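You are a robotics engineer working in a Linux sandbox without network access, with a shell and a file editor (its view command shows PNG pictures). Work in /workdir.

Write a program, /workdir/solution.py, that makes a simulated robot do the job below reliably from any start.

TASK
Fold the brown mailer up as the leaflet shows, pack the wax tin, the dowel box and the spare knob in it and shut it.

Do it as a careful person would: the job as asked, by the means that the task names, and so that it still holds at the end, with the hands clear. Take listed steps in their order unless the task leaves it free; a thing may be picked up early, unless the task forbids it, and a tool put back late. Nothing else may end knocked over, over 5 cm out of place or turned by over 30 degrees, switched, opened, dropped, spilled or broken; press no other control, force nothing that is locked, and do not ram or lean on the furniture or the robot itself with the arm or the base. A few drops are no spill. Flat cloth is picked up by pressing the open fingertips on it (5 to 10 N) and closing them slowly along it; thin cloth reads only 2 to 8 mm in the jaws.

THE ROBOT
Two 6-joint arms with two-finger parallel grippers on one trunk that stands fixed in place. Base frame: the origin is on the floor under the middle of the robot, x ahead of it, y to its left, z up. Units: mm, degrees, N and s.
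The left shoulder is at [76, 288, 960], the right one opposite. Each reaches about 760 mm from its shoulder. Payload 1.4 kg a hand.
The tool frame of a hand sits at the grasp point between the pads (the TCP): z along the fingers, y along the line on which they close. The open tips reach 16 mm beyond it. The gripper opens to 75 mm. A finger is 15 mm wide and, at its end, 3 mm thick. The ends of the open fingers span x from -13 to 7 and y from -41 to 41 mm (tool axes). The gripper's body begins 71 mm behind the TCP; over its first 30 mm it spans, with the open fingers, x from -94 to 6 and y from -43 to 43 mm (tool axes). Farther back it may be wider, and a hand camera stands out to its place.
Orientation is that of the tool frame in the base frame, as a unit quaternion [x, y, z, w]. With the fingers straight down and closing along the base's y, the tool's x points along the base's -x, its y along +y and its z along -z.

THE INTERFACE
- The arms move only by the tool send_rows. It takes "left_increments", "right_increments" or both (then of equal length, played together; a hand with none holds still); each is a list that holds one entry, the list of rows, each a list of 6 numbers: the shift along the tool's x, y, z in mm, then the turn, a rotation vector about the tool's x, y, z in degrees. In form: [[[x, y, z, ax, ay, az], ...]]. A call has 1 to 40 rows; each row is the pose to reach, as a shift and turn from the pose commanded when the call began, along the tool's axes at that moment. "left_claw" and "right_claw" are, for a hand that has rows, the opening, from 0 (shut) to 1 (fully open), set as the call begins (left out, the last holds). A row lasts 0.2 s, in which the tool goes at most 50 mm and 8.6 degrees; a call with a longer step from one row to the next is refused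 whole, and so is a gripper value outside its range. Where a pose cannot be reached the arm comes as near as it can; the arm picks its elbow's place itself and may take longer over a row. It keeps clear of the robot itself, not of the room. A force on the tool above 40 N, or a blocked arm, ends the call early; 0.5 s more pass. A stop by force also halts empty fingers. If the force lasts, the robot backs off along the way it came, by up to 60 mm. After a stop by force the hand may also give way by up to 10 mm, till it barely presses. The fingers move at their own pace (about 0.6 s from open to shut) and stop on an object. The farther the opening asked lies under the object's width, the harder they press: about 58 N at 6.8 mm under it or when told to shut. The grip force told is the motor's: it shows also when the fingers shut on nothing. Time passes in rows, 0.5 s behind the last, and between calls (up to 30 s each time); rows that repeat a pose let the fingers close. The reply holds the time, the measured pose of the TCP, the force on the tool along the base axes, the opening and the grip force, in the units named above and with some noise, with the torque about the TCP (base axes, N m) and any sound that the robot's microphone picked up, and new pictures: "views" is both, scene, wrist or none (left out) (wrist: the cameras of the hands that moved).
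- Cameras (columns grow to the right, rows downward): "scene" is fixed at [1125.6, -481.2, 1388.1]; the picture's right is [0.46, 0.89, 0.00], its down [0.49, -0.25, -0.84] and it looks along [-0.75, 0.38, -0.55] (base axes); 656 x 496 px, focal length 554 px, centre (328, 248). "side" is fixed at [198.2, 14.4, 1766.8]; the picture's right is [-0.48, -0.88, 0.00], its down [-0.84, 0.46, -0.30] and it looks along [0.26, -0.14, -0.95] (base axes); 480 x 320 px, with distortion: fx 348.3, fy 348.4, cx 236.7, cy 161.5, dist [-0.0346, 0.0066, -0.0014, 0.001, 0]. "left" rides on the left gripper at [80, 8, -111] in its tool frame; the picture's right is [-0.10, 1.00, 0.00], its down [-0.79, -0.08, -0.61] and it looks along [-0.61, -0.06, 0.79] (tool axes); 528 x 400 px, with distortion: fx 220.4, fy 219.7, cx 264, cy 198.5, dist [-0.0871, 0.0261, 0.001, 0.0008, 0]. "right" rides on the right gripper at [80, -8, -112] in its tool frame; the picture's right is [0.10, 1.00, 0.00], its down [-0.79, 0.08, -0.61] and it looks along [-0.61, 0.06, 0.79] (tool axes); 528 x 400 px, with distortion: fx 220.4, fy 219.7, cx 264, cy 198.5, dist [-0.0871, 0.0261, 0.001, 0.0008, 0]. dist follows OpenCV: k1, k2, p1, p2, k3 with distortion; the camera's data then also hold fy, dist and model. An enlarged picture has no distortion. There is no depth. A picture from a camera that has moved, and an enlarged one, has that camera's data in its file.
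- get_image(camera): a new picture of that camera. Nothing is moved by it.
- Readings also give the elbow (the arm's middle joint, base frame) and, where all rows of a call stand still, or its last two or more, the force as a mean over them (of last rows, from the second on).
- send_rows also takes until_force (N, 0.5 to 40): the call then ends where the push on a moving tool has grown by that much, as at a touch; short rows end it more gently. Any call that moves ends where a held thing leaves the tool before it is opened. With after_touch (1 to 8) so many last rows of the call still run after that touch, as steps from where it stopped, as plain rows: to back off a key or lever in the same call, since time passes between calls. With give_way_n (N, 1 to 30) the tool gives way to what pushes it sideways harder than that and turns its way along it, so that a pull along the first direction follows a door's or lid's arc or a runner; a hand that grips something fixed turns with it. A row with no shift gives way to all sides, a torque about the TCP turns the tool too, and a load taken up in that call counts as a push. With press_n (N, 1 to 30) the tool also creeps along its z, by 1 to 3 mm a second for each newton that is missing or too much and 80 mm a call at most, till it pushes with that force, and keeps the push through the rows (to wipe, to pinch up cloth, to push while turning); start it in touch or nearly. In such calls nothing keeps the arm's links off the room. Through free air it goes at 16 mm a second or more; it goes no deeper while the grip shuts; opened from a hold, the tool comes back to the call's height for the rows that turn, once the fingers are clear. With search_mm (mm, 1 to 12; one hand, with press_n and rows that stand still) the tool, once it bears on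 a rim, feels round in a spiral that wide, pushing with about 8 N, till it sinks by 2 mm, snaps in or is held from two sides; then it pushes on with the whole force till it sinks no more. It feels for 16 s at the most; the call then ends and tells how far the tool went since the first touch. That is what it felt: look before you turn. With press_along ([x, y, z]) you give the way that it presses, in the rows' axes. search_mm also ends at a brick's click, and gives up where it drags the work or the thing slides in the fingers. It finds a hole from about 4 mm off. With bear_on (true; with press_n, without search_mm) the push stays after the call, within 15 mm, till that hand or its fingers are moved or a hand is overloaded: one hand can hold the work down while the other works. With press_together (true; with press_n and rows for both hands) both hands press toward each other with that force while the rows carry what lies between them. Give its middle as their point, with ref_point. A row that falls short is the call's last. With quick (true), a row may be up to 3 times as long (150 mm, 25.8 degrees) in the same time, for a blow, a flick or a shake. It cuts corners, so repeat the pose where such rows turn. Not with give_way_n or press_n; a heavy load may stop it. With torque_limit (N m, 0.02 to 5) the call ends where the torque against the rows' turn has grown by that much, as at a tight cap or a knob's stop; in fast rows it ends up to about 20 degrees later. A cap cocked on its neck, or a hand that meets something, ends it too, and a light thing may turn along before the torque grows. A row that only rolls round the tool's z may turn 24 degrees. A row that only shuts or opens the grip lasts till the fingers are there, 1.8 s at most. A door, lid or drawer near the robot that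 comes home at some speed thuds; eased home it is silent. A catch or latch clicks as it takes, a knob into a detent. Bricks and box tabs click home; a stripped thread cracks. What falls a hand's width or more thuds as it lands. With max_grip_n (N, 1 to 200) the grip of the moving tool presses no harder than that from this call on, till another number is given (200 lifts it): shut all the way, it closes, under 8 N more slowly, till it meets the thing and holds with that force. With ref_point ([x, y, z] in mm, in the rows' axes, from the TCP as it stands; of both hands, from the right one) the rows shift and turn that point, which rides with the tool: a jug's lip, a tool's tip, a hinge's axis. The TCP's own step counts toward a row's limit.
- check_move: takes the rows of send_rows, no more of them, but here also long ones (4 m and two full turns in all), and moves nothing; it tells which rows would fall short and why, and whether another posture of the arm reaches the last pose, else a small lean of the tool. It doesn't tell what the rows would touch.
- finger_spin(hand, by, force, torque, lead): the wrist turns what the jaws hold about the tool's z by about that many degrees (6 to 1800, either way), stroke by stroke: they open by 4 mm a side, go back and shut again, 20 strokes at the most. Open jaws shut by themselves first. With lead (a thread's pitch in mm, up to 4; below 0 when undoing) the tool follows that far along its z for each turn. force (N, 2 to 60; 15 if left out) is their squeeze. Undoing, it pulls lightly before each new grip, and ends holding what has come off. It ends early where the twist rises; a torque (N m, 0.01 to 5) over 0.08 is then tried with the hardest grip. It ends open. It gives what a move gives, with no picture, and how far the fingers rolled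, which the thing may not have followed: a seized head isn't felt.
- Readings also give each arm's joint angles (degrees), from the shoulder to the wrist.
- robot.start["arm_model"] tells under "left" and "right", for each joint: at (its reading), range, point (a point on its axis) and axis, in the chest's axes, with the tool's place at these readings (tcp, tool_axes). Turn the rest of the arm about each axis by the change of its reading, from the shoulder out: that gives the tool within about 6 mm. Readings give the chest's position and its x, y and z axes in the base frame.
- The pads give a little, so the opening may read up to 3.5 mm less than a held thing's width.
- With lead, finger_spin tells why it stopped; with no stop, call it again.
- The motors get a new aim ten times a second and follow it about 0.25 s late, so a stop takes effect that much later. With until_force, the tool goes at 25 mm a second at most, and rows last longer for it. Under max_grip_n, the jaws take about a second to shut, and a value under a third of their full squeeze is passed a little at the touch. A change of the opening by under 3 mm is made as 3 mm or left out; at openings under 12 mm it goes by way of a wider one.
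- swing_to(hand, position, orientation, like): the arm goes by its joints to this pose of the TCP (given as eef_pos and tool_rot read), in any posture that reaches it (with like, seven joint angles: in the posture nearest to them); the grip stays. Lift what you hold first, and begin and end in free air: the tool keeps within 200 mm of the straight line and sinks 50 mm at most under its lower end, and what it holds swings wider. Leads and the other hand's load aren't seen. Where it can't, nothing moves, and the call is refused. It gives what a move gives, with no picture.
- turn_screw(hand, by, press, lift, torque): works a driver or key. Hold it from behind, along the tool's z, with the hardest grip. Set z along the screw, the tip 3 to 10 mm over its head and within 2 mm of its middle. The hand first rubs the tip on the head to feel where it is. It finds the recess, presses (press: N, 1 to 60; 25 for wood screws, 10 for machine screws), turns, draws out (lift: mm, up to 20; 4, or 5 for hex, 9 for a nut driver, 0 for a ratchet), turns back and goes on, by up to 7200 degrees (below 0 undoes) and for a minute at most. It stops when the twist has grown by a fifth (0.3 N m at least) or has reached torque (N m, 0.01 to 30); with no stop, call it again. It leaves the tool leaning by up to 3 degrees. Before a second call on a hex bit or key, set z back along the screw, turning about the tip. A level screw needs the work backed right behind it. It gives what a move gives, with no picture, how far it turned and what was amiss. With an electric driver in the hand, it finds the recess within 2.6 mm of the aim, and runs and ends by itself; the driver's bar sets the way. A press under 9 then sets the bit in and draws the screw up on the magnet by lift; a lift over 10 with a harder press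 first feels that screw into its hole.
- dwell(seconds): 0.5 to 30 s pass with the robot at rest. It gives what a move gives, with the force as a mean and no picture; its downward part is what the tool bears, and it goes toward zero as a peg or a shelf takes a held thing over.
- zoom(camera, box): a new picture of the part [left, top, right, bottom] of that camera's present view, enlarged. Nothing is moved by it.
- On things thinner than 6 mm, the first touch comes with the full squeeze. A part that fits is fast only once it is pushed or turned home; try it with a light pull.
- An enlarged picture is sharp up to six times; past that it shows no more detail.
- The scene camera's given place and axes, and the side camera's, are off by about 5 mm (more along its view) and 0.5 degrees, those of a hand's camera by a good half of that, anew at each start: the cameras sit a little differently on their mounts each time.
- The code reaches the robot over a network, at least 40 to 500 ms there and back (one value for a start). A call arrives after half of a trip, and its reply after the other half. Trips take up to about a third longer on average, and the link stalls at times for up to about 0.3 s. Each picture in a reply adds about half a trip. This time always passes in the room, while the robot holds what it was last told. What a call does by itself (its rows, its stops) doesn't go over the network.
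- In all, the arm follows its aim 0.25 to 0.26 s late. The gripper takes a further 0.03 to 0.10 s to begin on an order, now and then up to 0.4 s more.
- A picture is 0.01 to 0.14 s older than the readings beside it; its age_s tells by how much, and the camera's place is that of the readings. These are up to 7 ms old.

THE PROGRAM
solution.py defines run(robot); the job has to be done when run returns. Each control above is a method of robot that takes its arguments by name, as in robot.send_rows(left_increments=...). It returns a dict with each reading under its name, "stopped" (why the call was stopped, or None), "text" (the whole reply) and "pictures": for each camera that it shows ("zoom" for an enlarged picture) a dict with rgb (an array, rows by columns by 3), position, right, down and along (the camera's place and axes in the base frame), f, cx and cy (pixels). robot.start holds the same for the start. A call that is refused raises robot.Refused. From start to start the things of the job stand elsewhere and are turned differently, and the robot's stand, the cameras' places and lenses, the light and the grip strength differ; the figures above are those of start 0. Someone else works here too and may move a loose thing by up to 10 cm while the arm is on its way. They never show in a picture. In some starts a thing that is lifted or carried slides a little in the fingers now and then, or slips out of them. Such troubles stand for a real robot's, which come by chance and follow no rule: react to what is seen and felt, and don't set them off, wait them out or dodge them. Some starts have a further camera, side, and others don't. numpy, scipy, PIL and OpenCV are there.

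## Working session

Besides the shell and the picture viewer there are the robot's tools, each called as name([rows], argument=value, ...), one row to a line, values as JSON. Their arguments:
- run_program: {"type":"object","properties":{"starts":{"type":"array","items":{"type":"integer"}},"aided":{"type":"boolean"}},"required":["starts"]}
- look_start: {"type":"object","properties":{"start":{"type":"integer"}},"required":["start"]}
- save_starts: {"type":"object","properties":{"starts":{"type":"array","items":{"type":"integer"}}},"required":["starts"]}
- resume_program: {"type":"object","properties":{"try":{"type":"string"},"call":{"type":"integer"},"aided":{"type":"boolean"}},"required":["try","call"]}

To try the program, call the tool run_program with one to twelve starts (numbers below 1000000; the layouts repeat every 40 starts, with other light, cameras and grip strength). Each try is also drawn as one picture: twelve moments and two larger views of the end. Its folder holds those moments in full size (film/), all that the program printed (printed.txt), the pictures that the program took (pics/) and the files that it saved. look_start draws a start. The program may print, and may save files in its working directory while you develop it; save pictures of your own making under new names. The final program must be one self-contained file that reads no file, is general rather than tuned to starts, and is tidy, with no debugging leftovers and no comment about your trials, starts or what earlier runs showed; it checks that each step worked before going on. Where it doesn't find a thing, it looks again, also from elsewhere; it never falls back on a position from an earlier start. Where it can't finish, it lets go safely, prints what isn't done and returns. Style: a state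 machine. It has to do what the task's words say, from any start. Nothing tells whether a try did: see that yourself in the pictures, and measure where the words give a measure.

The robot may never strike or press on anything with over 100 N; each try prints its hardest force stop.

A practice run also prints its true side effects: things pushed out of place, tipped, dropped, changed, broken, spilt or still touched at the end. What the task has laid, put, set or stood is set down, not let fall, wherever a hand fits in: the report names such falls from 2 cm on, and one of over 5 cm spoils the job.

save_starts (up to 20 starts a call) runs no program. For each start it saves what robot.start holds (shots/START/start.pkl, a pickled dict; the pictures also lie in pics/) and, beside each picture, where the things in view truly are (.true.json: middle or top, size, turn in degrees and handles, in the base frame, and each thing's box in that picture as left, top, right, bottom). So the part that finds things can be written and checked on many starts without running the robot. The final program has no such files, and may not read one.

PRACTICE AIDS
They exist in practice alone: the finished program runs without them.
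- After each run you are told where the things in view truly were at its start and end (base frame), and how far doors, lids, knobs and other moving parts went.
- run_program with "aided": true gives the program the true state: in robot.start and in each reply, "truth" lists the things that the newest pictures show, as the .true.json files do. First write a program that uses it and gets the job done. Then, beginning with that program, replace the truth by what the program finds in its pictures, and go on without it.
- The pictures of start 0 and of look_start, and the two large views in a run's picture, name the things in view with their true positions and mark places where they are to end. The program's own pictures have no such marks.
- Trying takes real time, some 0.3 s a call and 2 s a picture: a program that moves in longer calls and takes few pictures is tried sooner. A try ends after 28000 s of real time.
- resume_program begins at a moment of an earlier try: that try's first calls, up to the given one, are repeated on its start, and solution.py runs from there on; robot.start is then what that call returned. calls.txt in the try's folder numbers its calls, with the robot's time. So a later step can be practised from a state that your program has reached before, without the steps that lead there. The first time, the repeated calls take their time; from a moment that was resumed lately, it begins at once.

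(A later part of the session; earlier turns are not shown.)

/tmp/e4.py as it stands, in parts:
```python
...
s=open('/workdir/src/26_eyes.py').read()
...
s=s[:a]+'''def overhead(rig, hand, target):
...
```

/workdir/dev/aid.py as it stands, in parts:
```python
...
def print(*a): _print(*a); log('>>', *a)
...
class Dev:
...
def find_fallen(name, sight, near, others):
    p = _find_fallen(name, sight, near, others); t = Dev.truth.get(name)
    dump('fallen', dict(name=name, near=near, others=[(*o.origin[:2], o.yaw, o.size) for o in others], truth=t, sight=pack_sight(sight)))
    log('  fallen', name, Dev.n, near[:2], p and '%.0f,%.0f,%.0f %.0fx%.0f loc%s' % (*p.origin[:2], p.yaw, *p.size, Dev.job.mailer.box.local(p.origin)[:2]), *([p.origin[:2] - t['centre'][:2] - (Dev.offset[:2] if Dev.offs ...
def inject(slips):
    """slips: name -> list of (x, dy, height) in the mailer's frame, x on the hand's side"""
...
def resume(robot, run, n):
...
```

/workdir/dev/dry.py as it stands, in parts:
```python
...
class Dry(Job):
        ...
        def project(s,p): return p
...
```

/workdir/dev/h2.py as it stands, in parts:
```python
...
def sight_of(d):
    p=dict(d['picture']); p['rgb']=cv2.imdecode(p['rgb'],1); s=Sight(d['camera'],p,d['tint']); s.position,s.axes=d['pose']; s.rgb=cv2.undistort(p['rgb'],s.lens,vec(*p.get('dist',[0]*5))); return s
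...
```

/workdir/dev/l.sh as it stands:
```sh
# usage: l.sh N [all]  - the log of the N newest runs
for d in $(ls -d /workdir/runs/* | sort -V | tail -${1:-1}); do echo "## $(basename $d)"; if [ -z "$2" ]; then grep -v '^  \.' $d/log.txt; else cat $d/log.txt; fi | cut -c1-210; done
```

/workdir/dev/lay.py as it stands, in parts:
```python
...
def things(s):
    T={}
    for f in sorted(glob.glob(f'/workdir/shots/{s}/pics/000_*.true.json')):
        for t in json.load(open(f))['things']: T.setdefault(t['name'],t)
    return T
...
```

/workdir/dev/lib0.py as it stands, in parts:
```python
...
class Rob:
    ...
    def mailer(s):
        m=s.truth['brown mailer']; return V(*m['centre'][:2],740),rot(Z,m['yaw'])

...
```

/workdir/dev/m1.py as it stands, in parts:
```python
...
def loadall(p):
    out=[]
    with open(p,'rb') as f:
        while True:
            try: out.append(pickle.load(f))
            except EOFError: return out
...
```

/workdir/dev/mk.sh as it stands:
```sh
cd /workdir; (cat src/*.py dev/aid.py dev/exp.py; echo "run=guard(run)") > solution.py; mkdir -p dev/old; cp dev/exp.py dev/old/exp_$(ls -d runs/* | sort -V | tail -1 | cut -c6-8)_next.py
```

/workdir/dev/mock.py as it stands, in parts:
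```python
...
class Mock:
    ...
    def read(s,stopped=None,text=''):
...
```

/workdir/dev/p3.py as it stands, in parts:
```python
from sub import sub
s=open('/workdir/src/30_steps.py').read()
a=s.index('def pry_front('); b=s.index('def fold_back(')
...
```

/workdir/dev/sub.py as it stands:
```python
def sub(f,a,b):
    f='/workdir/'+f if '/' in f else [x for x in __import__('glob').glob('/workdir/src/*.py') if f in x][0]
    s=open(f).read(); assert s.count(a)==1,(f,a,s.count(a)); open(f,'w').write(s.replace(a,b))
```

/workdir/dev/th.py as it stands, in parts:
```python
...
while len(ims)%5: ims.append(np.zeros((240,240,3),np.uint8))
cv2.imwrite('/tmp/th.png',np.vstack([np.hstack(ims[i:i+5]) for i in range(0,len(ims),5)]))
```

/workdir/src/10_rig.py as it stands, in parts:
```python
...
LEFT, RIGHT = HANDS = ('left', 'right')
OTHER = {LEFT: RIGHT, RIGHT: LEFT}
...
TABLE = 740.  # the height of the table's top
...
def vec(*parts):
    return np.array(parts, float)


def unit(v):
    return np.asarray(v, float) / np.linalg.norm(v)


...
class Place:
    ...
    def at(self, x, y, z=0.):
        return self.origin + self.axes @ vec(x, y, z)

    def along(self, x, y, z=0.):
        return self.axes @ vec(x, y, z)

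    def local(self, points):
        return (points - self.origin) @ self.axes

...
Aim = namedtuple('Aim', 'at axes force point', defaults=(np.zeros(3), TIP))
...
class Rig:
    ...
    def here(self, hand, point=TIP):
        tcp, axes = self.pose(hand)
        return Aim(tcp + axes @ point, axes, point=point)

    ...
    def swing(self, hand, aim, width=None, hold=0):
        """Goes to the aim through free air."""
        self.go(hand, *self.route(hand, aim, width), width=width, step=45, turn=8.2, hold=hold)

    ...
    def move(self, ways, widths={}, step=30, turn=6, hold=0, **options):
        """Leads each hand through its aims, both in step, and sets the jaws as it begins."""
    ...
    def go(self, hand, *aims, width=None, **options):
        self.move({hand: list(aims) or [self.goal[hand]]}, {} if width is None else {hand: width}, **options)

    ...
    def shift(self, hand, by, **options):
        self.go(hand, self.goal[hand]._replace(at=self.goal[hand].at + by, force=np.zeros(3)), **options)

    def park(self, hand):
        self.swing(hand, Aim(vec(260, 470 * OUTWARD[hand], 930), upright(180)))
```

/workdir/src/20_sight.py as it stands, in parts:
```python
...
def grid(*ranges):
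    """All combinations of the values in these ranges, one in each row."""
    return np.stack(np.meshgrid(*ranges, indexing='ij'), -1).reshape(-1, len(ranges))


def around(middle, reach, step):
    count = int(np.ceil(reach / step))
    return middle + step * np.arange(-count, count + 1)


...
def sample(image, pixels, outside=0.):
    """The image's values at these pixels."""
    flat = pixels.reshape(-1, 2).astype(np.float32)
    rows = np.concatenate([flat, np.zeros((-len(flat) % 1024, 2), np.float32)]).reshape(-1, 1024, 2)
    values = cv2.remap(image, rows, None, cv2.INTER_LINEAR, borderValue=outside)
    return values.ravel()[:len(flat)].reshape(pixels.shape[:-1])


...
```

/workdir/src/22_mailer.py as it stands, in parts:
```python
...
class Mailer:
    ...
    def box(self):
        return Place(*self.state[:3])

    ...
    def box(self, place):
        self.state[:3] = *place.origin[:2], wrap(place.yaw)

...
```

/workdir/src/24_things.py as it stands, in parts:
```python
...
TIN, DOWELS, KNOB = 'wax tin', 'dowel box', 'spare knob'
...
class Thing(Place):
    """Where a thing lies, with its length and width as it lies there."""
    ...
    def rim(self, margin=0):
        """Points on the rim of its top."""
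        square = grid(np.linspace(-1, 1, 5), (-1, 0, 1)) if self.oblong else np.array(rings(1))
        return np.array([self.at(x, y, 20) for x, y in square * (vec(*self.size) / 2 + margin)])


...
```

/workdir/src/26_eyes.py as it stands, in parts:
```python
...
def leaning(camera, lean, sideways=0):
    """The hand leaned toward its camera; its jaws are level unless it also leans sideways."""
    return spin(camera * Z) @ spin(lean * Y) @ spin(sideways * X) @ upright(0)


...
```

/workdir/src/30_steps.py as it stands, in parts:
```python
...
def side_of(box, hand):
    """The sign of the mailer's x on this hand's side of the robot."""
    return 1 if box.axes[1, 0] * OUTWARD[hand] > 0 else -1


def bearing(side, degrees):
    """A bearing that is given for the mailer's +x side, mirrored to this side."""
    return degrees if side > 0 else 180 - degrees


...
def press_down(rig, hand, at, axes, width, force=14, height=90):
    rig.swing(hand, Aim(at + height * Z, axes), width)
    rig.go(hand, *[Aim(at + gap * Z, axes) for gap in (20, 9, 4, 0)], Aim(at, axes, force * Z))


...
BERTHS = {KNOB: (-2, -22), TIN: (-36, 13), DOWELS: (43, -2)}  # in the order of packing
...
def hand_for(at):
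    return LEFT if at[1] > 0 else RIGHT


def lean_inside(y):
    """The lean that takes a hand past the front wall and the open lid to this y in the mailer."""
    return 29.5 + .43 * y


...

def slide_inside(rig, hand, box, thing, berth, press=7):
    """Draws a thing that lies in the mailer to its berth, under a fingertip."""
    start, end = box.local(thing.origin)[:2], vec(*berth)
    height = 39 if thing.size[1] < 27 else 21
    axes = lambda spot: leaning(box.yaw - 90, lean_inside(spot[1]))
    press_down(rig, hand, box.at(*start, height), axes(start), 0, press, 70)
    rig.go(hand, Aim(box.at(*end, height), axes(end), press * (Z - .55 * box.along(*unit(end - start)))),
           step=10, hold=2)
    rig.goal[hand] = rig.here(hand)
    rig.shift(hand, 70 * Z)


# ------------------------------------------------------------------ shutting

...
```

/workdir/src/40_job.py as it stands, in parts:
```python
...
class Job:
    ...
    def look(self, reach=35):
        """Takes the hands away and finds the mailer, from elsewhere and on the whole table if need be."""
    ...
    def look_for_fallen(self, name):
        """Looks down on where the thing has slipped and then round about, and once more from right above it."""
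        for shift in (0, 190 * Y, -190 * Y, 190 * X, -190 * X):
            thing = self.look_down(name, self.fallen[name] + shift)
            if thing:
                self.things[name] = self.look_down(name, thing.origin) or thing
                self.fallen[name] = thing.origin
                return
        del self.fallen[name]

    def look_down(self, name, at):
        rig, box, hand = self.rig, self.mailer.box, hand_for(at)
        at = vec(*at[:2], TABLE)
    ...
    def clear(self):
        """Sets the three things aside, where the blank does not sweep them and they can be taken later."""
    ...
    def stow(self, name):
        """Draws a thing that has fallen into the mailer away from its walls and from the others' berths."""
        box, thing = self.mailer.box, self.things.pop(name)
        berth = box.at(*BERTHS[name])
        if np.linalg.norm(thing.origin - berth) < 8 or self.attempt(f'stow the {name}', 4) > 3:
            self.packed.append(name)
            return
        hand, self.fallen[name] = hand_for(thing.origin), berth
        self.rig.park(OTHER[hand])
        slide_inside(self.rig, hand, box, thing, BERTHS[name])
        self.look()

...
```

```bash
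cd /workdir; sh dev/l.sh 1 | cut -c1-200 | head -90; cat > dev/fa.py <<'EOF'
import sys; from h2 import *
run=sys.argv[1]; L=loadall(f'/workdir/runs/{run}/fallen.pkl'); ims=[]
for k in (eval(sys.argv[2]) if len(sys.argv)>2 else range(len(L))):
    x=L[k]; s=sight_of(x['sight']); im=s.rgb[...,::-1].copy(); p=find_fallen(x['name'],s,x['near'],[Thing(*o) for o in x['others']])
    if p:
        R=p.rim(); R[:,2]=TABLE+12
        for u,v in s.project(R): cv2.circle(im,(int(u),int(v)),2,(0,0,255),-1)
    cv2.putText(im,str(k),(5,25),0,1,(0,255,0),2); ims.append(cv2.resize(im,(320,260)))
while len(ims)%4: ims.append(np.zeros((260,320,3),np.uint8))
cv2.imwrite('/tmp/th.png',np.vstack([np.hstack(ims[i:i+4]) for i in range(0,len(ims),4)]))
EOF
cd dev; python3 fa.py 085_start69 "range(12)"
```

```text
## 085_start69
  thing spare knob 4 411,-433,0 [ 2.7 -1.3] 
  thing wax tin 4 403,443,0 [2.2 0.4] 
  thing dowel box 4 504,-492,122 [-0.1 -0.1] yaw0
  thing spare knob 1 410,-432,0 [ 0.9 -0.3] 
LOOK 16 n386 t752 q0.62 408,15,-91.5 d[ 0.7  0.3 -0.1] (0s)
INJECT spare knob 68
STATE pack 369..388 t758 real898
>> In "pack": injected slip.
LOOK 17 n398 t768 q0.68 408,15,-91.6 d[ 0.6  0.6 -0.2] (0s)
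  fallen spare knob 401 [384.1 -51.8] 383,-49,-41 35x27 loc[ 64.6 -23. ] [-0.2  3.6] z753 yaw-81 tilt0
  fallen spare knob 404 [383.4 -48.8] 383,-50,-56 34x28 loc[ 65.8 -22.9] [-0.1  2.5] z753 yaw-81 tilt0
LOOK 18 n415 t799 q-0.12 415,69,-90.2 d[  0.4 -15.5   1.3] rlw=-0-5 llw=-0+4 low=90+5 lwt=88-4 (0s)
LOOK 19 n421 t803 q0.66 415,85,-91.4 d[0.8 0.1 0. ] lwt=88-5 (0s)
STATE pack 398..421 t803 real940
  fallen spare knob 424 [386.3  17.8] 390,20,0 33x32 loc[ 65.5 -24. ] [-0.8  0.2] z753 yaw-81 tilt0
  fallen spare knob 427 [389.8  19.8] 392,20,0 32x31 loc[ 64.9 -22. ] [1.2 0.7] z753 yaw-81 tilt0
LOOK 20 n438 t837 q0.64 415,85,-91.4 d[0.4 0.3 0. ] lwt=88-4 (0s)
STATE pack 421..438 t837 real967
  fallen spare knob 441 [393.4  87.2] 392,75,0 29x27 loc[ 10.7 -22.8] [-1.7  0.1] z757 yaw-105 tilt76
  fallen spare knob 444 [391.9  74.7] 391,74,0 30x27 loc[ 11.3 -23.7] [-2.7 -0.4] z757 yaw-105 tilt76
LOOK 21 n455 t865 q0.64 415,85,-91.4 d[0.3 0.6 0. ] lwt=88-5 (0s)
STATE pack 438..455 t865 real990
  fallen spare knob 458 [393.   87.4] 384,73,0 31x27 loc[ 13.1 -31. ] [-3.1  0.3] z757 yaw-139 tilt76
  fallen spare knob 461 [383.5  72.9] 384,71,0 30x28 loc[ 15.1 -31. ] [-3.1 -1.7] z757 yaw-139 tilt76
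STATE pack 455..461 t877 real997
LOOK 22 n474 t894 q0.69 384,-3,-90.2 d[-0.5 -0.2  0.2] rwt=89-6 lwt=88-5 (1s)
STATE pack 461..474 t894 real1021
  thing wax tin 1 404,443,0 [3.2 0.4] 
LOOK 23 n485 t911 q0.64 384,-2,-90.3 d[-1.   0.7  0.2] rwt=89-7 (0s)
INJECT wax tin 106
STATE pack 474..487 t915 real1039
>> In "pack": injected slip.
LOOK 24 n497 t925 q0.68 384,-9,-90.3 d[-0.3  0.6  0.2] rwt=89-7 riw=91+4 (0s)
  fallen wax tin 500 [396.1 105.7] 394,179,45 53x51 loc[-188.3    8.6] [0.2 0.8] z750 yaw-110 tilt180
  fallen wax tin 503 [393.8 179.4] 394,179,-90 50x50 loc[-188.3    8.6] [0.2 0.8] z750 yaw-110 tilt180
LOOK 25 n513 t954 q0.63 384,-8,-90.4 d[-0.8  1.5  0.1] rwt=89-9 riw=91+4 (0s)
LOOK 26 n522 t966 q0.64 384,-9,-90.3 d[-0.3  0.4  0.1] rwt=89-9 riw=91+6 (0s)
  thing wax tin 4 None [395.0, 30.0, 752.0]
STATE pack 497..522 t966 real1084
  fallen wax tin 525 [397.6  26.9] 398,27,0 50x49 loc[-36.5  13. ] [-0.  -1.2] z752 yaw-80 tilt180
  fallen wax tin 528 [397.6  27.4] 398,28,-45 50x49 loc[-36.8  13.7] [ 0.7 -0.9] z752 yaw-80 tilt180
STATE pack 522..528 t980 real1095
  thing dowel box 1 504,-494,118 [-0.1 -1.8] yaw-2
LOOK 27 n539 t998 q0.66 384,-10,-90.3 d[-0.1 -0.4  0.2] rwt=89-8 riw=91+6 lfe~88 (0s)
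INJECT dowel box 101
STATE pack 528..541 t1003 real1115
>> In "pack": injected slip.
LOOK 28 n551 t1013 q0.63 385,-10,-90.4 rwt~80 riw~98 (1s)
  fallen dowel box 554 [ 383.  -110.8] 386,-147,6 63x40 loc[137.6   1.7] [  3.9 -35.9] z825 yaw-178 tilt1
  fallen dowel box 557 [ 385.5 -147.3] 386,-146,6 63x40 loc[136.6   2. ] [  4.3 -34.9] z825 yaw-178 tilt1
   text 558  left hand out of reach, approached as far as the arm can: row 9 (row 9: the arm would meet the other arm; shor the left forearm leant on something, up to 10 N
STATE pack 551..558 t1028 real1133
>> In "pack": a move was stopped (out of reach).
   text 559  the left forearm leant on something, up to 10 N
   text 560  left hand out of reach, approached as far as the arm can: row 2 (row 2: the arm would meet the other arm; shor the left forearm leant on something, up to 14 N
   text 561  the left forearm leant on something, up to 12 N
   text 562  the right forearm leant on something, up to 11 N
LOOK 29 n571 t1041 q0.64 385,-9,-90.3 fw~90 lwt~85 liw~94 (1s)
  fallen dowel box 574 [ 385.5 -147.3] 386,-146,6 63x40 loc[136.7   1.9] [  4.2 -34.5] z825 yaw-178 tilt1
  fallen dowel box 577 [ 385.8 -146. ] 386,-146,6 62x40 loc[136.4   1.6] [  3.9 -34.2] z825 yaw-178 tilt1
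   text 578  left hand out of reach, approached as far as the arm can: row 9 (row 9: the arm would meet the other arm; shor the left forearm leant on something, up to 10 N
STATE pack 571..578 t1057 real1154
>> In "pack": a move was stopped (out of reach).
   text 579  the left forearm leant on something, up to 10 N
   text 580  left hand out of reach, approached as far as the arm can: row 1 (row 1: the arm would meet the other arm; shor the left forearm leant on something, up to 12 N
   text 581  the left forearm leant on something, up to 11 N
   text 582  the right forearm leant on something, up to 11 N
LOOK 30 n591 t1069 q0.63 385,-9,-90.3 fw~90 (1s)
  fallen dowel box 594 [ 385.8 -146. ] 386,-146,6 62x40 loc[136.4   1.8] [  4.2 -34.3] z825 yaw-178 tilt1
  fallen dowel box 597 [ 385.8 -145.7] 386,-146,6 63x40 loc[136.5   1.8] [  4.2 -34.4] z825 yaw-178 tilt1
   text 598  left hand out of reach, approached as far as the arm can: row 9 (row 9: the arm would meet the other arm; shor the left forearm leant on something, up to 10 N
STATE pack 591..598 t1085 real1175
>> In "pack": a move was stopped (out of reach).
   text 599  the left forearm leant on something, up to 9 N
   text 600  left hand out of reach, approached as far as the arm can: row 1 (row 1: the arm would meet the other arm; shor the left forearm leant on something, up to 12 N
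   text 601  the right forearm leant on something, up to 11 N
   text 602  the right forearm leant on something, up to 10 N
LOOK 31 n611 t1098 q0.62 385,-9,-90.3 fw~90 (1s)
  fallen dowel box 614 [ 385.8 -145.7] 386,-146,6 63x40 loc[136.8   1.7] [  4.  -34.7] z825 yaw-178 tilt1
  fallen dowel box 617 [ 385.6 -146.1] 386,-146,7 63x40 loc[136.6   1.7] [  4.  -34.5] z825 yaw-178 tilt1
   text 618  left hand out of reach, approached as far as the arm can: row 9 (row 9: the arm would meet the other arm; shor the left forearm leant on something, up to 11 N
STATE pack 611..618 t1114 real1197
>> In "pack": a move was stopped (out of reach).
   text 619  the left forearm leant on something, up to 10 N
   text 620  left hand out of reach, approached as far as the arm can: row 1 (row 1: the arm would meet the other arm; shor the left forearm leant on something, up to 11 N
   text 621  the right forearm leant on something, up to 11 N
   text 622  the right forearm leant on something, up to 11 N
LOOK 32 n631 t1127 q0.63 385,-9,-90.3 fw~90 rwt~76 riw~102 (1s)
  fallen dowel box 634 [ 385.6 -146.1] 386,-146,6 62x40 loc[136.5   1.7] [  4.2 -34.4] z825 yaw-178 tilt1
```

View /tmp/th.png

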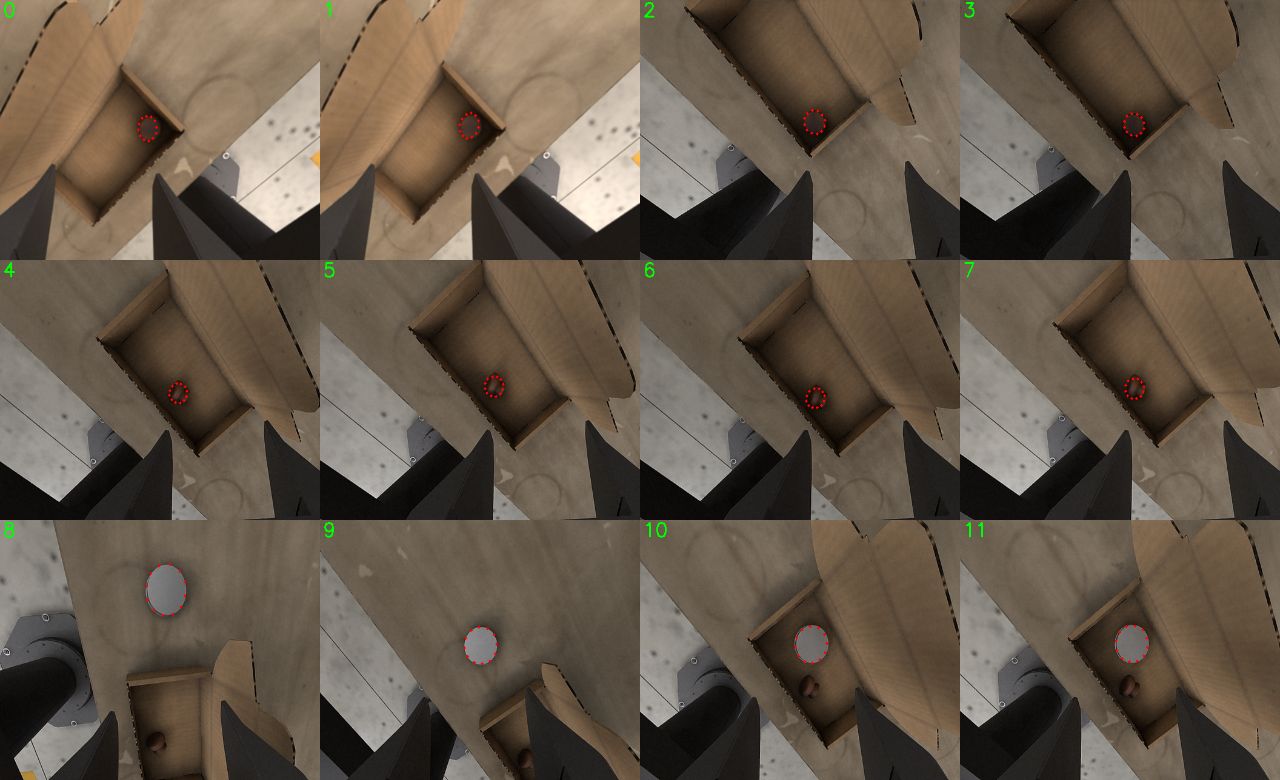

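```bash
cd /workdir/dev; cat > /tmp/e5.py <<'EOF'
from sub import sub
s=open('/workdir/src/30_steps.py').read()
a=s.index('def slide_inside('); b=s.index('# ------------------------------------------------------------------ shutting')
s=s[:a]+'''def slide_inside(rig, box, thing, berth, press=7):
    """Draws a thing that lies in the mailer to its berth under a fingertip. The other hand stops the mailer."""
    start, end = box.local(thing.origin)[:2], vec(*berth)
    side = 1 if start[0] > end[0] else -1
    hand, helper = HANDS if side_of(box, LEFT) == side else HANDS[::-1]
    stop = lambda x, push=0: Aim(box.at(-side * x, -10, 30), box.hand(-side * 48, 0, bearing(-side, 0)),
                                 box.along(-side * push, 0))
    on_top = lambda spot, force=0 * Z: Aim(box.at(*spot, 39 if thing.size[1] < 26 else 21),
                                           leaning(box.yaw - 90, lean_inside(spot[1])), force)
    rig.swing(helper, stop(150), 0)
    rig.go(helper, stop(102))
    press_down(rig, hand, *on_top(start)[:2], 0, press, 70)
    rig.move({hand: [on_top(end, press * (Z - .55 * box.along(*unit(end - start))))], helper: [stop(102, 1.5)]},
             step=10, hold=2)
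    rig.goal[hand] = rig.here(hand)
    rig.shift(hand, 70 * Z)
    rig.go(helper, stop(150))


'''+s[b:]
open('/workdir/src/30_steps.py','w').write(s)
sub('40_','''        hand, self.fallen[name] = hand_for(thing.origin), berth
        self.rig.park(OTHER[hand])
        slide_inside(self.rig, hand, box, thing, BERTHS[name])
''','''        self.fallen[name] = berth
        slide_inside(self.rig, box, thing, BERTHS[name])
''')
sub('40_','''                self.fallen[name] = thing.origin
                return
        del self.fallen[name]
''','''                self.fallen[name] = thing.origin
                break
        else:
            del self.fallen[name]
        self.look()
''')
EOF
PYTHONPATH=. python3 /tmp/e5.py; cd ..; cat > dev/exp.py <<'EOF'
def run(robot):
    Dev.override = False; Dev.stop = 'tuck'
    job = resume(robot, '084_start69', 369)
    job.things.clear()
    inject({KNOB: [(97, 0, 78)], TIN: [(64, 0, 78)], DOWELS: [(99, 0, 70), (70, 0, 78)]})
    job.run()
EOF
sh dev/mk.sh
```

```text
(no output)
```

resume_program(try="084_start69", call=369, aided=true)

```text
start 69: the program ran to its end; ended at 1541 s after 500 calls; force stops 0; side effects: care wax was dropped, not set down; care dowels was dropped, not set down; wax tin was let fall 7 cm into its place; dowel box was let fall 6 cm into its place; picture: runs/086_start69/film.png
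truly, at the start (base frame, mm): brown mailer middle [484.0, -28.0, 741.0], turned 134.0 degrees; wax tin middle [430.0, 352.0, 750.0], turned 81.0 degrees; brown mailer inside top [481.0, -31.0, 742.0], turned 134.0 degrees; dowel box middle [512.0, -270.0, 750.0], turned 126.0 degrees; spare knob middle [684.0, -214.0, 751.0], turned -50.0 degrees; brown mailer right inner wall middle [359.0, 103.0, 741.0], turned to 0.0 degrees (shut 90.0, open 0.0); brown mailer right wall top middle [379.0, 82.0, 741.0], turned to 0.0 degrees (shut 90.0, open 0.0); brown mailer right outer wall middle [399.0, 61.0, 741.0], turned to -0.0 degrees (shut 90.0, open 0.0); brown mailer right back ear middle [344.0, 1.0, 741.0], turned to 0.0 degrees (shut 90.0, open 0.0); brown mailer right front ear middle [461.0, 113.0, 741.0], turned to -0.0 degrees (shut 90.0, open 0.0); brown mailer right lid wing middle [289.0, -66.0, 741.0], turned to 0.0 degrees (shut 90.0, open 0.0); brown mailer back wall middle [424.0, -85.0, 741.0], turned to -0.0 degrees (shut 90.0, open 0.0); brown mailer front wall middle [544.0, 29.0, 741.0], turned to 0.0 degrees (shut 90.0, open 0.0); brown mailer lid middle [365.0, -142.0, 741.0], turned to -0.0 degrees (shut 90.0, open 0.0); brown mailer tuck flap middle [308.0, -196.0, 741.0], turned to -0.0 degrees (shut 90.0, open 0.0); brown mailer left back ear middle [507.0, -170.0, 741.0], turned to 0.0 degrees (shut 90.0, open 0.0)
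truly, at the end (base frame, mm): brown mailer middle [388.0, 0.0, 741.0], turned -88.0 degrees; wax tin middle [405.0, 27.0, 752.0], turned 114.0 degrees; brown mailer inside top [392.0, 0.0, 742.0], turned -88.0 degrees; dowel box middle [372.0, -55.0, 752.0], turned -179.0 degrees; spare knob middle [370.0, 2.0, 753.0], turned 50.0 degrees; brown mailer right lid wing middle [425.0, -83.0, 851.0], turned to 100.8 degrees (shut 90.0, open 0.0); brown mailer tuck flap middle [441.0, 2.0, 929.0], turned to -1.0 degrees (shut 90.0, open 0.0); brown mailer left lid wing middle [421.0, 85.0, 851.0], turned to 99.8 degrees (shut 90.0, open 0.0); brown mailer right wall top middle [391.0, -93.0, 795.0], turned to 89.0 degrees (shut 90.0, open 0.0); brown mailer left wall top middle [386.0, 94.0, 795.0], turned to 87.7 degrees (shut 90.0, open 0.0); brown mailer lid middle [443.0, 2.0, 850.0], turned to 0.8 degrees (shut 90.0, open 0.0); brown mailer right outer wall middle [391.0, -96.0, 768.0], turned to 89.5 degrees (shut 90.0, open 0.0); brown mailer right inner wall middle [391.0, -91.0, 769.0], turned to 91.2 degrees (shut 90.0, open 0.0); brown mailer left outer wall middle [385.0, 96.0, 768.0], turned to 89.5 degrees (shut 90.0, open 0.0); brown mailer left inner wall middle [386.0, 91.0, 769.0], turned to 92.0 degrees (shut 90.0, open 0.0); brown mailer front wall middle [332.0, -1.0, 768.0], turned to 89.6 degrees (shut 90.0, open 0.0)
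truly, parts that move: brown mailer right inner wall turns from 90 (shut) to 0 (open) degrees: 0 at the start, 0 to 91.3 on the way, 91.2 at the end; brown mailer right wall top turns from 90 (shut) to 0 (open) degrees: 0 at the start, 0 to 89.1 on the way, 89 at the end; brown mailer right outer wall turns from 90 (shut) to 0 (open) degrees: -0 at the start, -0 to 89.7 on the way, 89.5 at the end; brown mailer right back ear turns from 90 (shut) to 0 (open) degrees: 0 at the start, 0 to 89.5 on the way, 89.5 at the end; brown mailer right front ear turns from 90 (shut) to 0 (open) degrees: -0 at the start, -0 to 89.5 on the way, 89.5 at the end; brown mailer right lid wing turns from 90 (shut) to 0 (open) degrees: 0 at the start, -0.3 to 169.1 on the way, 100.8 at the end; brown mailer back wall turns from 90 (shut) to 0 (open) degrees: -0 at the start, -0 to 90.4 on the way, 90.4 at the end; brown mailer front wall turns from 90 (shut) to 0 (open) degrees: 0 at the start, 0 to 90.4 on the way, 89.6 at the end
In "pack": injected slip.
In "pack": a move was stopped (stopped in row 1 (right hand): the held thing left the tool; the commanded pose is now the measured one).
In "pack": a move was stopped (stopped in row 1 (right hand): the held thing left the tool; the commanded pose is now the measured one).
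In "pack": a move was stopped (stopped in row 1 (right hand): the held thing left the tool; the commanded pose is now the measured one).
In "pack": injected slip.
In "pack": injected slip.
In "pack": injected slip.
Could not go on (dev stop at tuck 867). Not done: shutting the lid.
```

```bash
cd /workdir; sh dev/l.sh 1 | cut -c1-170 | grep -v "^LOOK.*q0.[5-9]" | head -70; cd dev; python3 fa.py 086_start69 "range(0,len(L),2)"
```

```text
## 086_start69
  thing spare knob 4 410,-432,0 [ 1.2 -0.6] 
  thing wax tin 4 403,442,0 [ 2.2 -0.3] 
  thing dowel box 4 504,-492,122 [-0.1  0.7] yaw0
  thing spare knob 1 410,-432,0 [ 1.2 -0.6] 
INJECT spare knob 97
STATE pack 369..388 t757 real28
>> In "pack": injected slip.
  fallen spare knob 401 [384.2 -80.5] 376,-234,-90 33x30 loc[249.7 -24.9] [-2.4  1.4] z751 yaw78 tilt180
  fallen spare knob 404 [ 376.2 -234. ] 376,-236,-90 30x29 loc[251.7 -25.4] [-2.9 -0.6] z751 yaw78 tilt180
   text 416 stopped in row 1 (right hand): the held thing left the tool; the commanded pose is now the measured one
STATE pack 398..416 t799 real56
>> In "pack": a move was stopped (stopped in row 1 (right hand): the held thing left the tool; the commanded pose is now the measured one).
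  fallen spare knob 431 [ 375.6 -236.4] 377,-236,0 30x29 loc[251.6 -23.7] [-3.  -0.5] z751 yaw77 tilt180
  fallen spare knob 434 [ 376.6 -235.9] 377,-236,-90 29x29 loc[252.1 -23.2] [-2.5 -1. ] z751 yaw77 tilt180
   text 446 stopped in row 1 (right hand): the held thing left the tool; the commanded pose is now the measured one
STATE pack 428..446 t841 real84
>> In "pack": a move was stopped (stopped in row 1 (right hand): the held thing left the tool; the commanded pose is now the measured one).
  fallen spare knob 461 [ 378.1 -237.1] 377,-236,0 30x29 loc[250.9 -23.4] [-2.5 -0.2] z751 yaw77 tilt180
  fallen spare knob 464 [ 377.1 -235.6] 377,-236,-90 30x30 loc[250.9 -23.4] [-2.5 -0.2] z751 yaw77 tilt180
   text 476 stopped in row 1 (right hand): the held thing left the tool; the commanded pose is now the measured one
STATE pack 458..476 t884 real119
>> In "pack": a move was stopped (stopped in row 1 (right hand): the held thing left the tool; the commanded pose is now the measured one).
  fallen spare knob 491 [ 377.  -236.1] 377,-233,-90 30x30 loc[249.  -23.5] [-2.6  0.3] z751 yaw76 tilt180
  fallen spare knob 494 [ 377.  -233.1] 377,-233,0 30x29 loc[248.5 -23.5] [-2.6  0.8] z751 yaw76 tilt180
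  thing spare knob 4 387,16,0 [-1.2 -1.7] 
STATE pack 488..519 t939 real169
  thing wax tin 1 404,442,0 [ 3.7 -0.3] 
INJECT wax tin 64
STATE pack 519..532 t960 real188
>> In "pack": injected slip.
  fallen wax tin 545 [424.2  78.2] 422,76,-90 50x50 loc[-61.6  12.2] [ 0.6 -2.4] z752 yaw110 tilt0
  fallen wax tin 548 [422.2  76.2] 423,76,-45 51x51 loc[-61.1  12.8] [ 1.1 -2.9] z752 yaw110 tilt0
STATE pack 542..567 t1010 real235
  fallen wax tin 570 [422.1  50.7] 425,44,-90 50x50 loc[-29.   16.3] [ 0.5 -1.9] z752 yaw111 tilt0
  fallen wax tin 573 [425.1  43.7] 426,44,0 51x50 loc[-29.   16.8] [ 1.  -1.9] z752 yaw111 tilt0
STATE pack 567..592 t1050 real270
  fallen wax tin 595 [422.1  50.9] 419,61,-90 50x50 loc[-46.   10.1] [ 0.5 -0.7] z752 yaw111 tilt0
  fallen wax tin 598 [419.1  60.9] 420,61,0 51x50 loc[-46.   10.6] [ 1.  -0.7] z752 yaw111 tilt0
STATE pack 592..617 t1089 real306
  fallen wax tin 620 [422.   50.5] 425,39,-90 50x50 loc[-25.   16.5] [ 0.4 -1.1] z752 yaw111 tilt0
  fallen wax tin 623 [425.   39.5] 425,38,0 51x50 loc[-23.9  16. ] [-0.1 -2.1] z752 yaw111 tilt0
STATE pack 617..629 t1109 real325
  thing dowel box 1 503,-496,117 [-0.8 -3.3] yaw-4
INJECT dowel box 99
STATE pack 629..642 t1134 real344
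>> In "pack": injected slip.
  fallen dowel box 655 [404.  -85.2] 408,-137,7 63x40 loc[152.1   4.9] [  6.7 -51.9] z817 yaw-178 tilt1
  fallen dowel box 658 [ 408.3 -137.4] 409,-135,7 63x40 loc[150.1   5.4] [  7.3 -49.9] z817 yaw-178 tilt1
STATE pack 652..677 t1180 real387
  fallen dowel box 680 [ 408.3 -137.4] 408,-135,7 63x40 loc[209.9  24.3] [  6.7 -49.9] z817 yaw-178 tilt1
  fallen dowel box 683 [ 408.3 -135.3] 408,-135,7 63x40 loc[209.6  24.5] [  6.9 -49.6] z817 yaw-178 tilt1
STATE pack 677..699 t1222 real417
  fallen dowel box 702 [ 404. -430.] 406,-429,0 62x39 loc[503.1  21.4] [-1.6 -0.1] z750 yaw180 tilt180
  fallen dowel box 705 [ 406.  -428.5] 405,-429,0 62x40 loc[503.1  20.4] [-2.6 -0.1] z750 yaw180 tilt180
STATE pack 699..724 t1256 real450
INJECT dowel box 70
STATE pack 724..736 t1278 real466
>> In "pack": injected slip.
  fallen dowel box 749 [385.3 -69.5] 404,81,0 46x39 loc[-81.9  19. ] [ 16.7 151.4] z752 yaw-179 tilt180
  fallen dowel box 752 [404.3  81. ] 382,-73,0 50x31 loc[72.6 -3.2] [-5.3 -3.1] z752 yaw-179 tilt180
STATE pack 746..771 t1336 real511
  fallen dowel box 774 [383.  -43.6] 395,96,-90 60x50 loc[-96.    8.4] [  4.4 153.9] z752 yaw-178 tilt180
  fallen dowel box 777 [395.   96.4] 404,-27,78 68x19 loc[27.3 14. ] [13.  30.8] z752 yaw-178 tilt180
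STATE pack 771..796 t1384 real548
  fallen dowel box 799 [387.8 -42.7] 401,97,-90 60x50 loc[-94.9  14.1] [ 10.2 153.7] z752 yaw-178 tilt180
  fallen dowel box 802 [400.8  97.3] 428,-50,-78 49x22 loc[53.4 38. ] [37.2  6. ] z752 yaw-178 tilt180
STATE pack 796..821 t1435 real590
  fallen dowel box 824 [387.8 -41.3] 401,97,-90 64x56 loc[-96.5  15. ] [ 29.3 151.1] z752 yaw-179 tilt180
  fallen dowel box 827 [400.8  96.7] 379,-56,0 43x28 loc[56.1 -9.2] [ 7.8 -1.9] z752 yaw-179 tilt180
```

View /tmp/th.png

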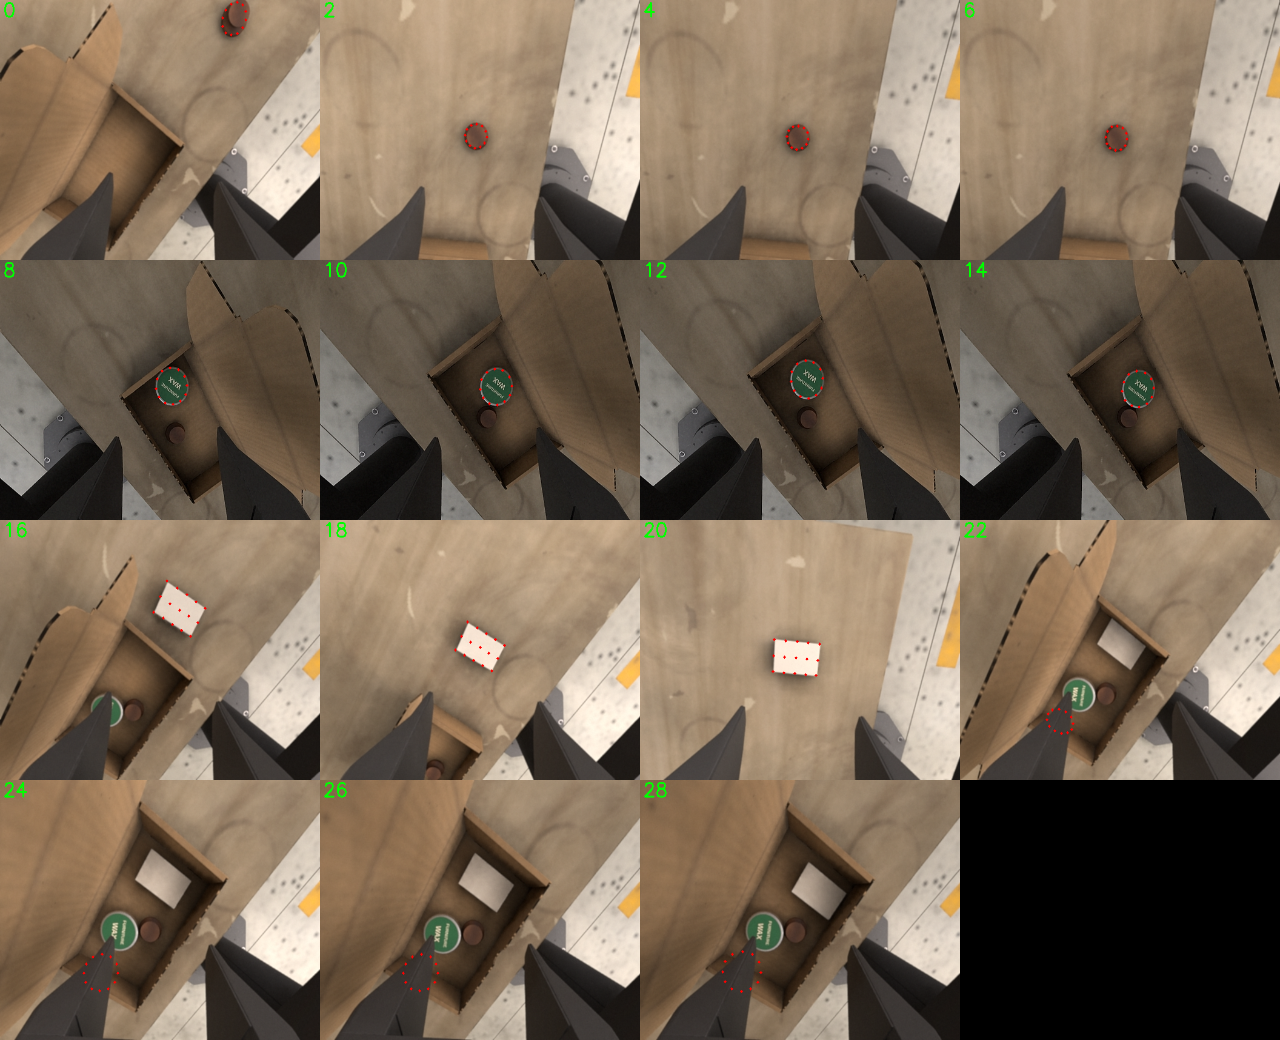

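```bash
cd /workdir/dev; cat > /tmp/v.py <<'EOF'
from h2 import *
ims=[]
for run,ks in (('086_start69',(8,22,24,25,27)),('085_start69',(10,))):
  L=loadall(f'/workdir/runs/{run}/fallen.pkl')
  for k in ks:
    x=L[k]; s=sight_of(x['sight']); c=vec(385,0,TABLE+12) if k!=8 else vec(400,60,TABLE+12)
    xs,ys=around(c[0],100,1),around(c[1],130,1); px=s.project(grid(xs,ys,[TABLE+12]))
    T=sample(s.tint,px).reshape(len(xs),-1); Lg=sample(s.light,px).reshape(len(xs),-1)
    t=vec(*x['truth']['centre']); p=s.project(t[None]+grid((-8,0,8),(-8,0,8),[8])); print(k,x['name'],sample(s.tint,p).mean().round(3).item(),sample(s.light,p).mean().round(2).item())
    ims.append(np.vstack([cv2.applyColorMap(np.clip(128+T*400,0,255).astype(np.uint8),cv2.COLORMAP_JET),cv2.cvtColor(np.clip(170+Lg*90,0,255).astype(np.uint8),cv2.COLOR_GRAY2BGR)]))
cv2.imwrite('/tmp/th.png',np.vstack([np.hstack(ims[:3]),np.hstack(ims[3:])]))
EOF
PYTHONPATH=. python3 /tmp/v.py
```

```text
Traceback (most recent call last):
  File "/tmp/v.py", line 1, in <module>
    from h2 import *
  File "/workdir/dev/h2.py", line 1, in <module>
    from sol import *
  File "/workdir/dev/sol.py", line 5, in <module>
    for _f in sorted(glob.glob('/workdir/src/*.py')): exec(compile(open(_f).read(),_f,'exec'))
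                                                      ~~~~^^^^^^^^^^^^^^^^^^^^^^^^^^^^^^^^^^^^
  File "/workdir/src/10_rig.py", line 12, in <module>
    import cv2
ModuleNotFoundError: No module named 'cv2'
```

View /tmp/th.png

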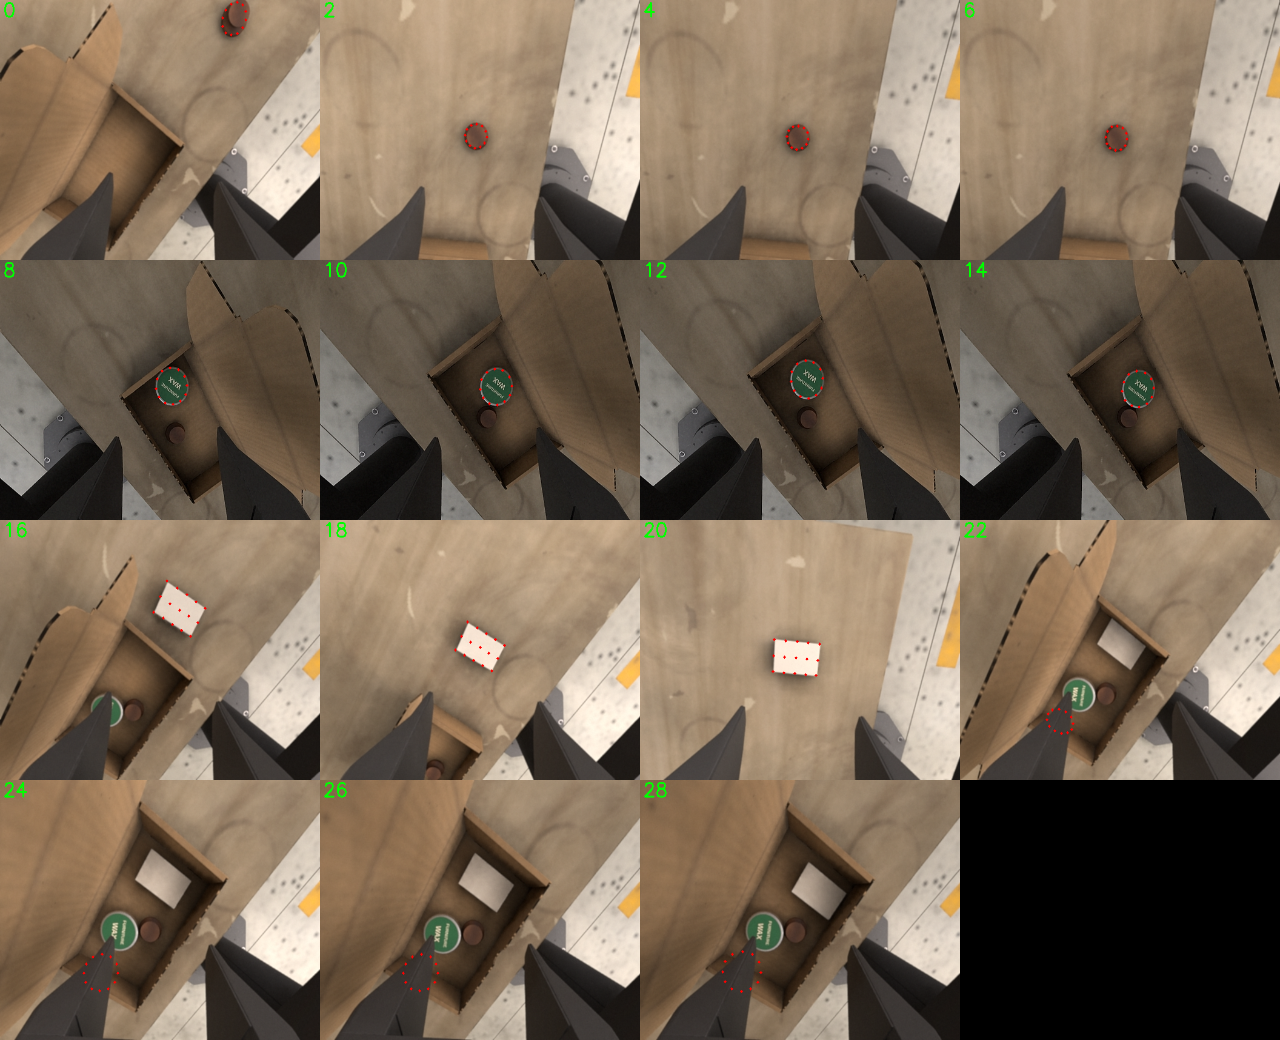

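```bash
cd /workdir/dev; cp /tmp/v.py v5.py; python3 v5.py
```

```text
8 wax tin -0.6259999871253967 -0.17000000178813934
22 dowel box -0.10899999737739563 0.17000000178813934
24 dowel box -0.1120000034570694 0.25999999046325684
25 dowel box -0.12200000137090683 -0.5799999833106995
27 dowel box -0.11599999666213989 0.2199999988079071
10 wax tin -0.1860000044107437 0.14000000059604645
```

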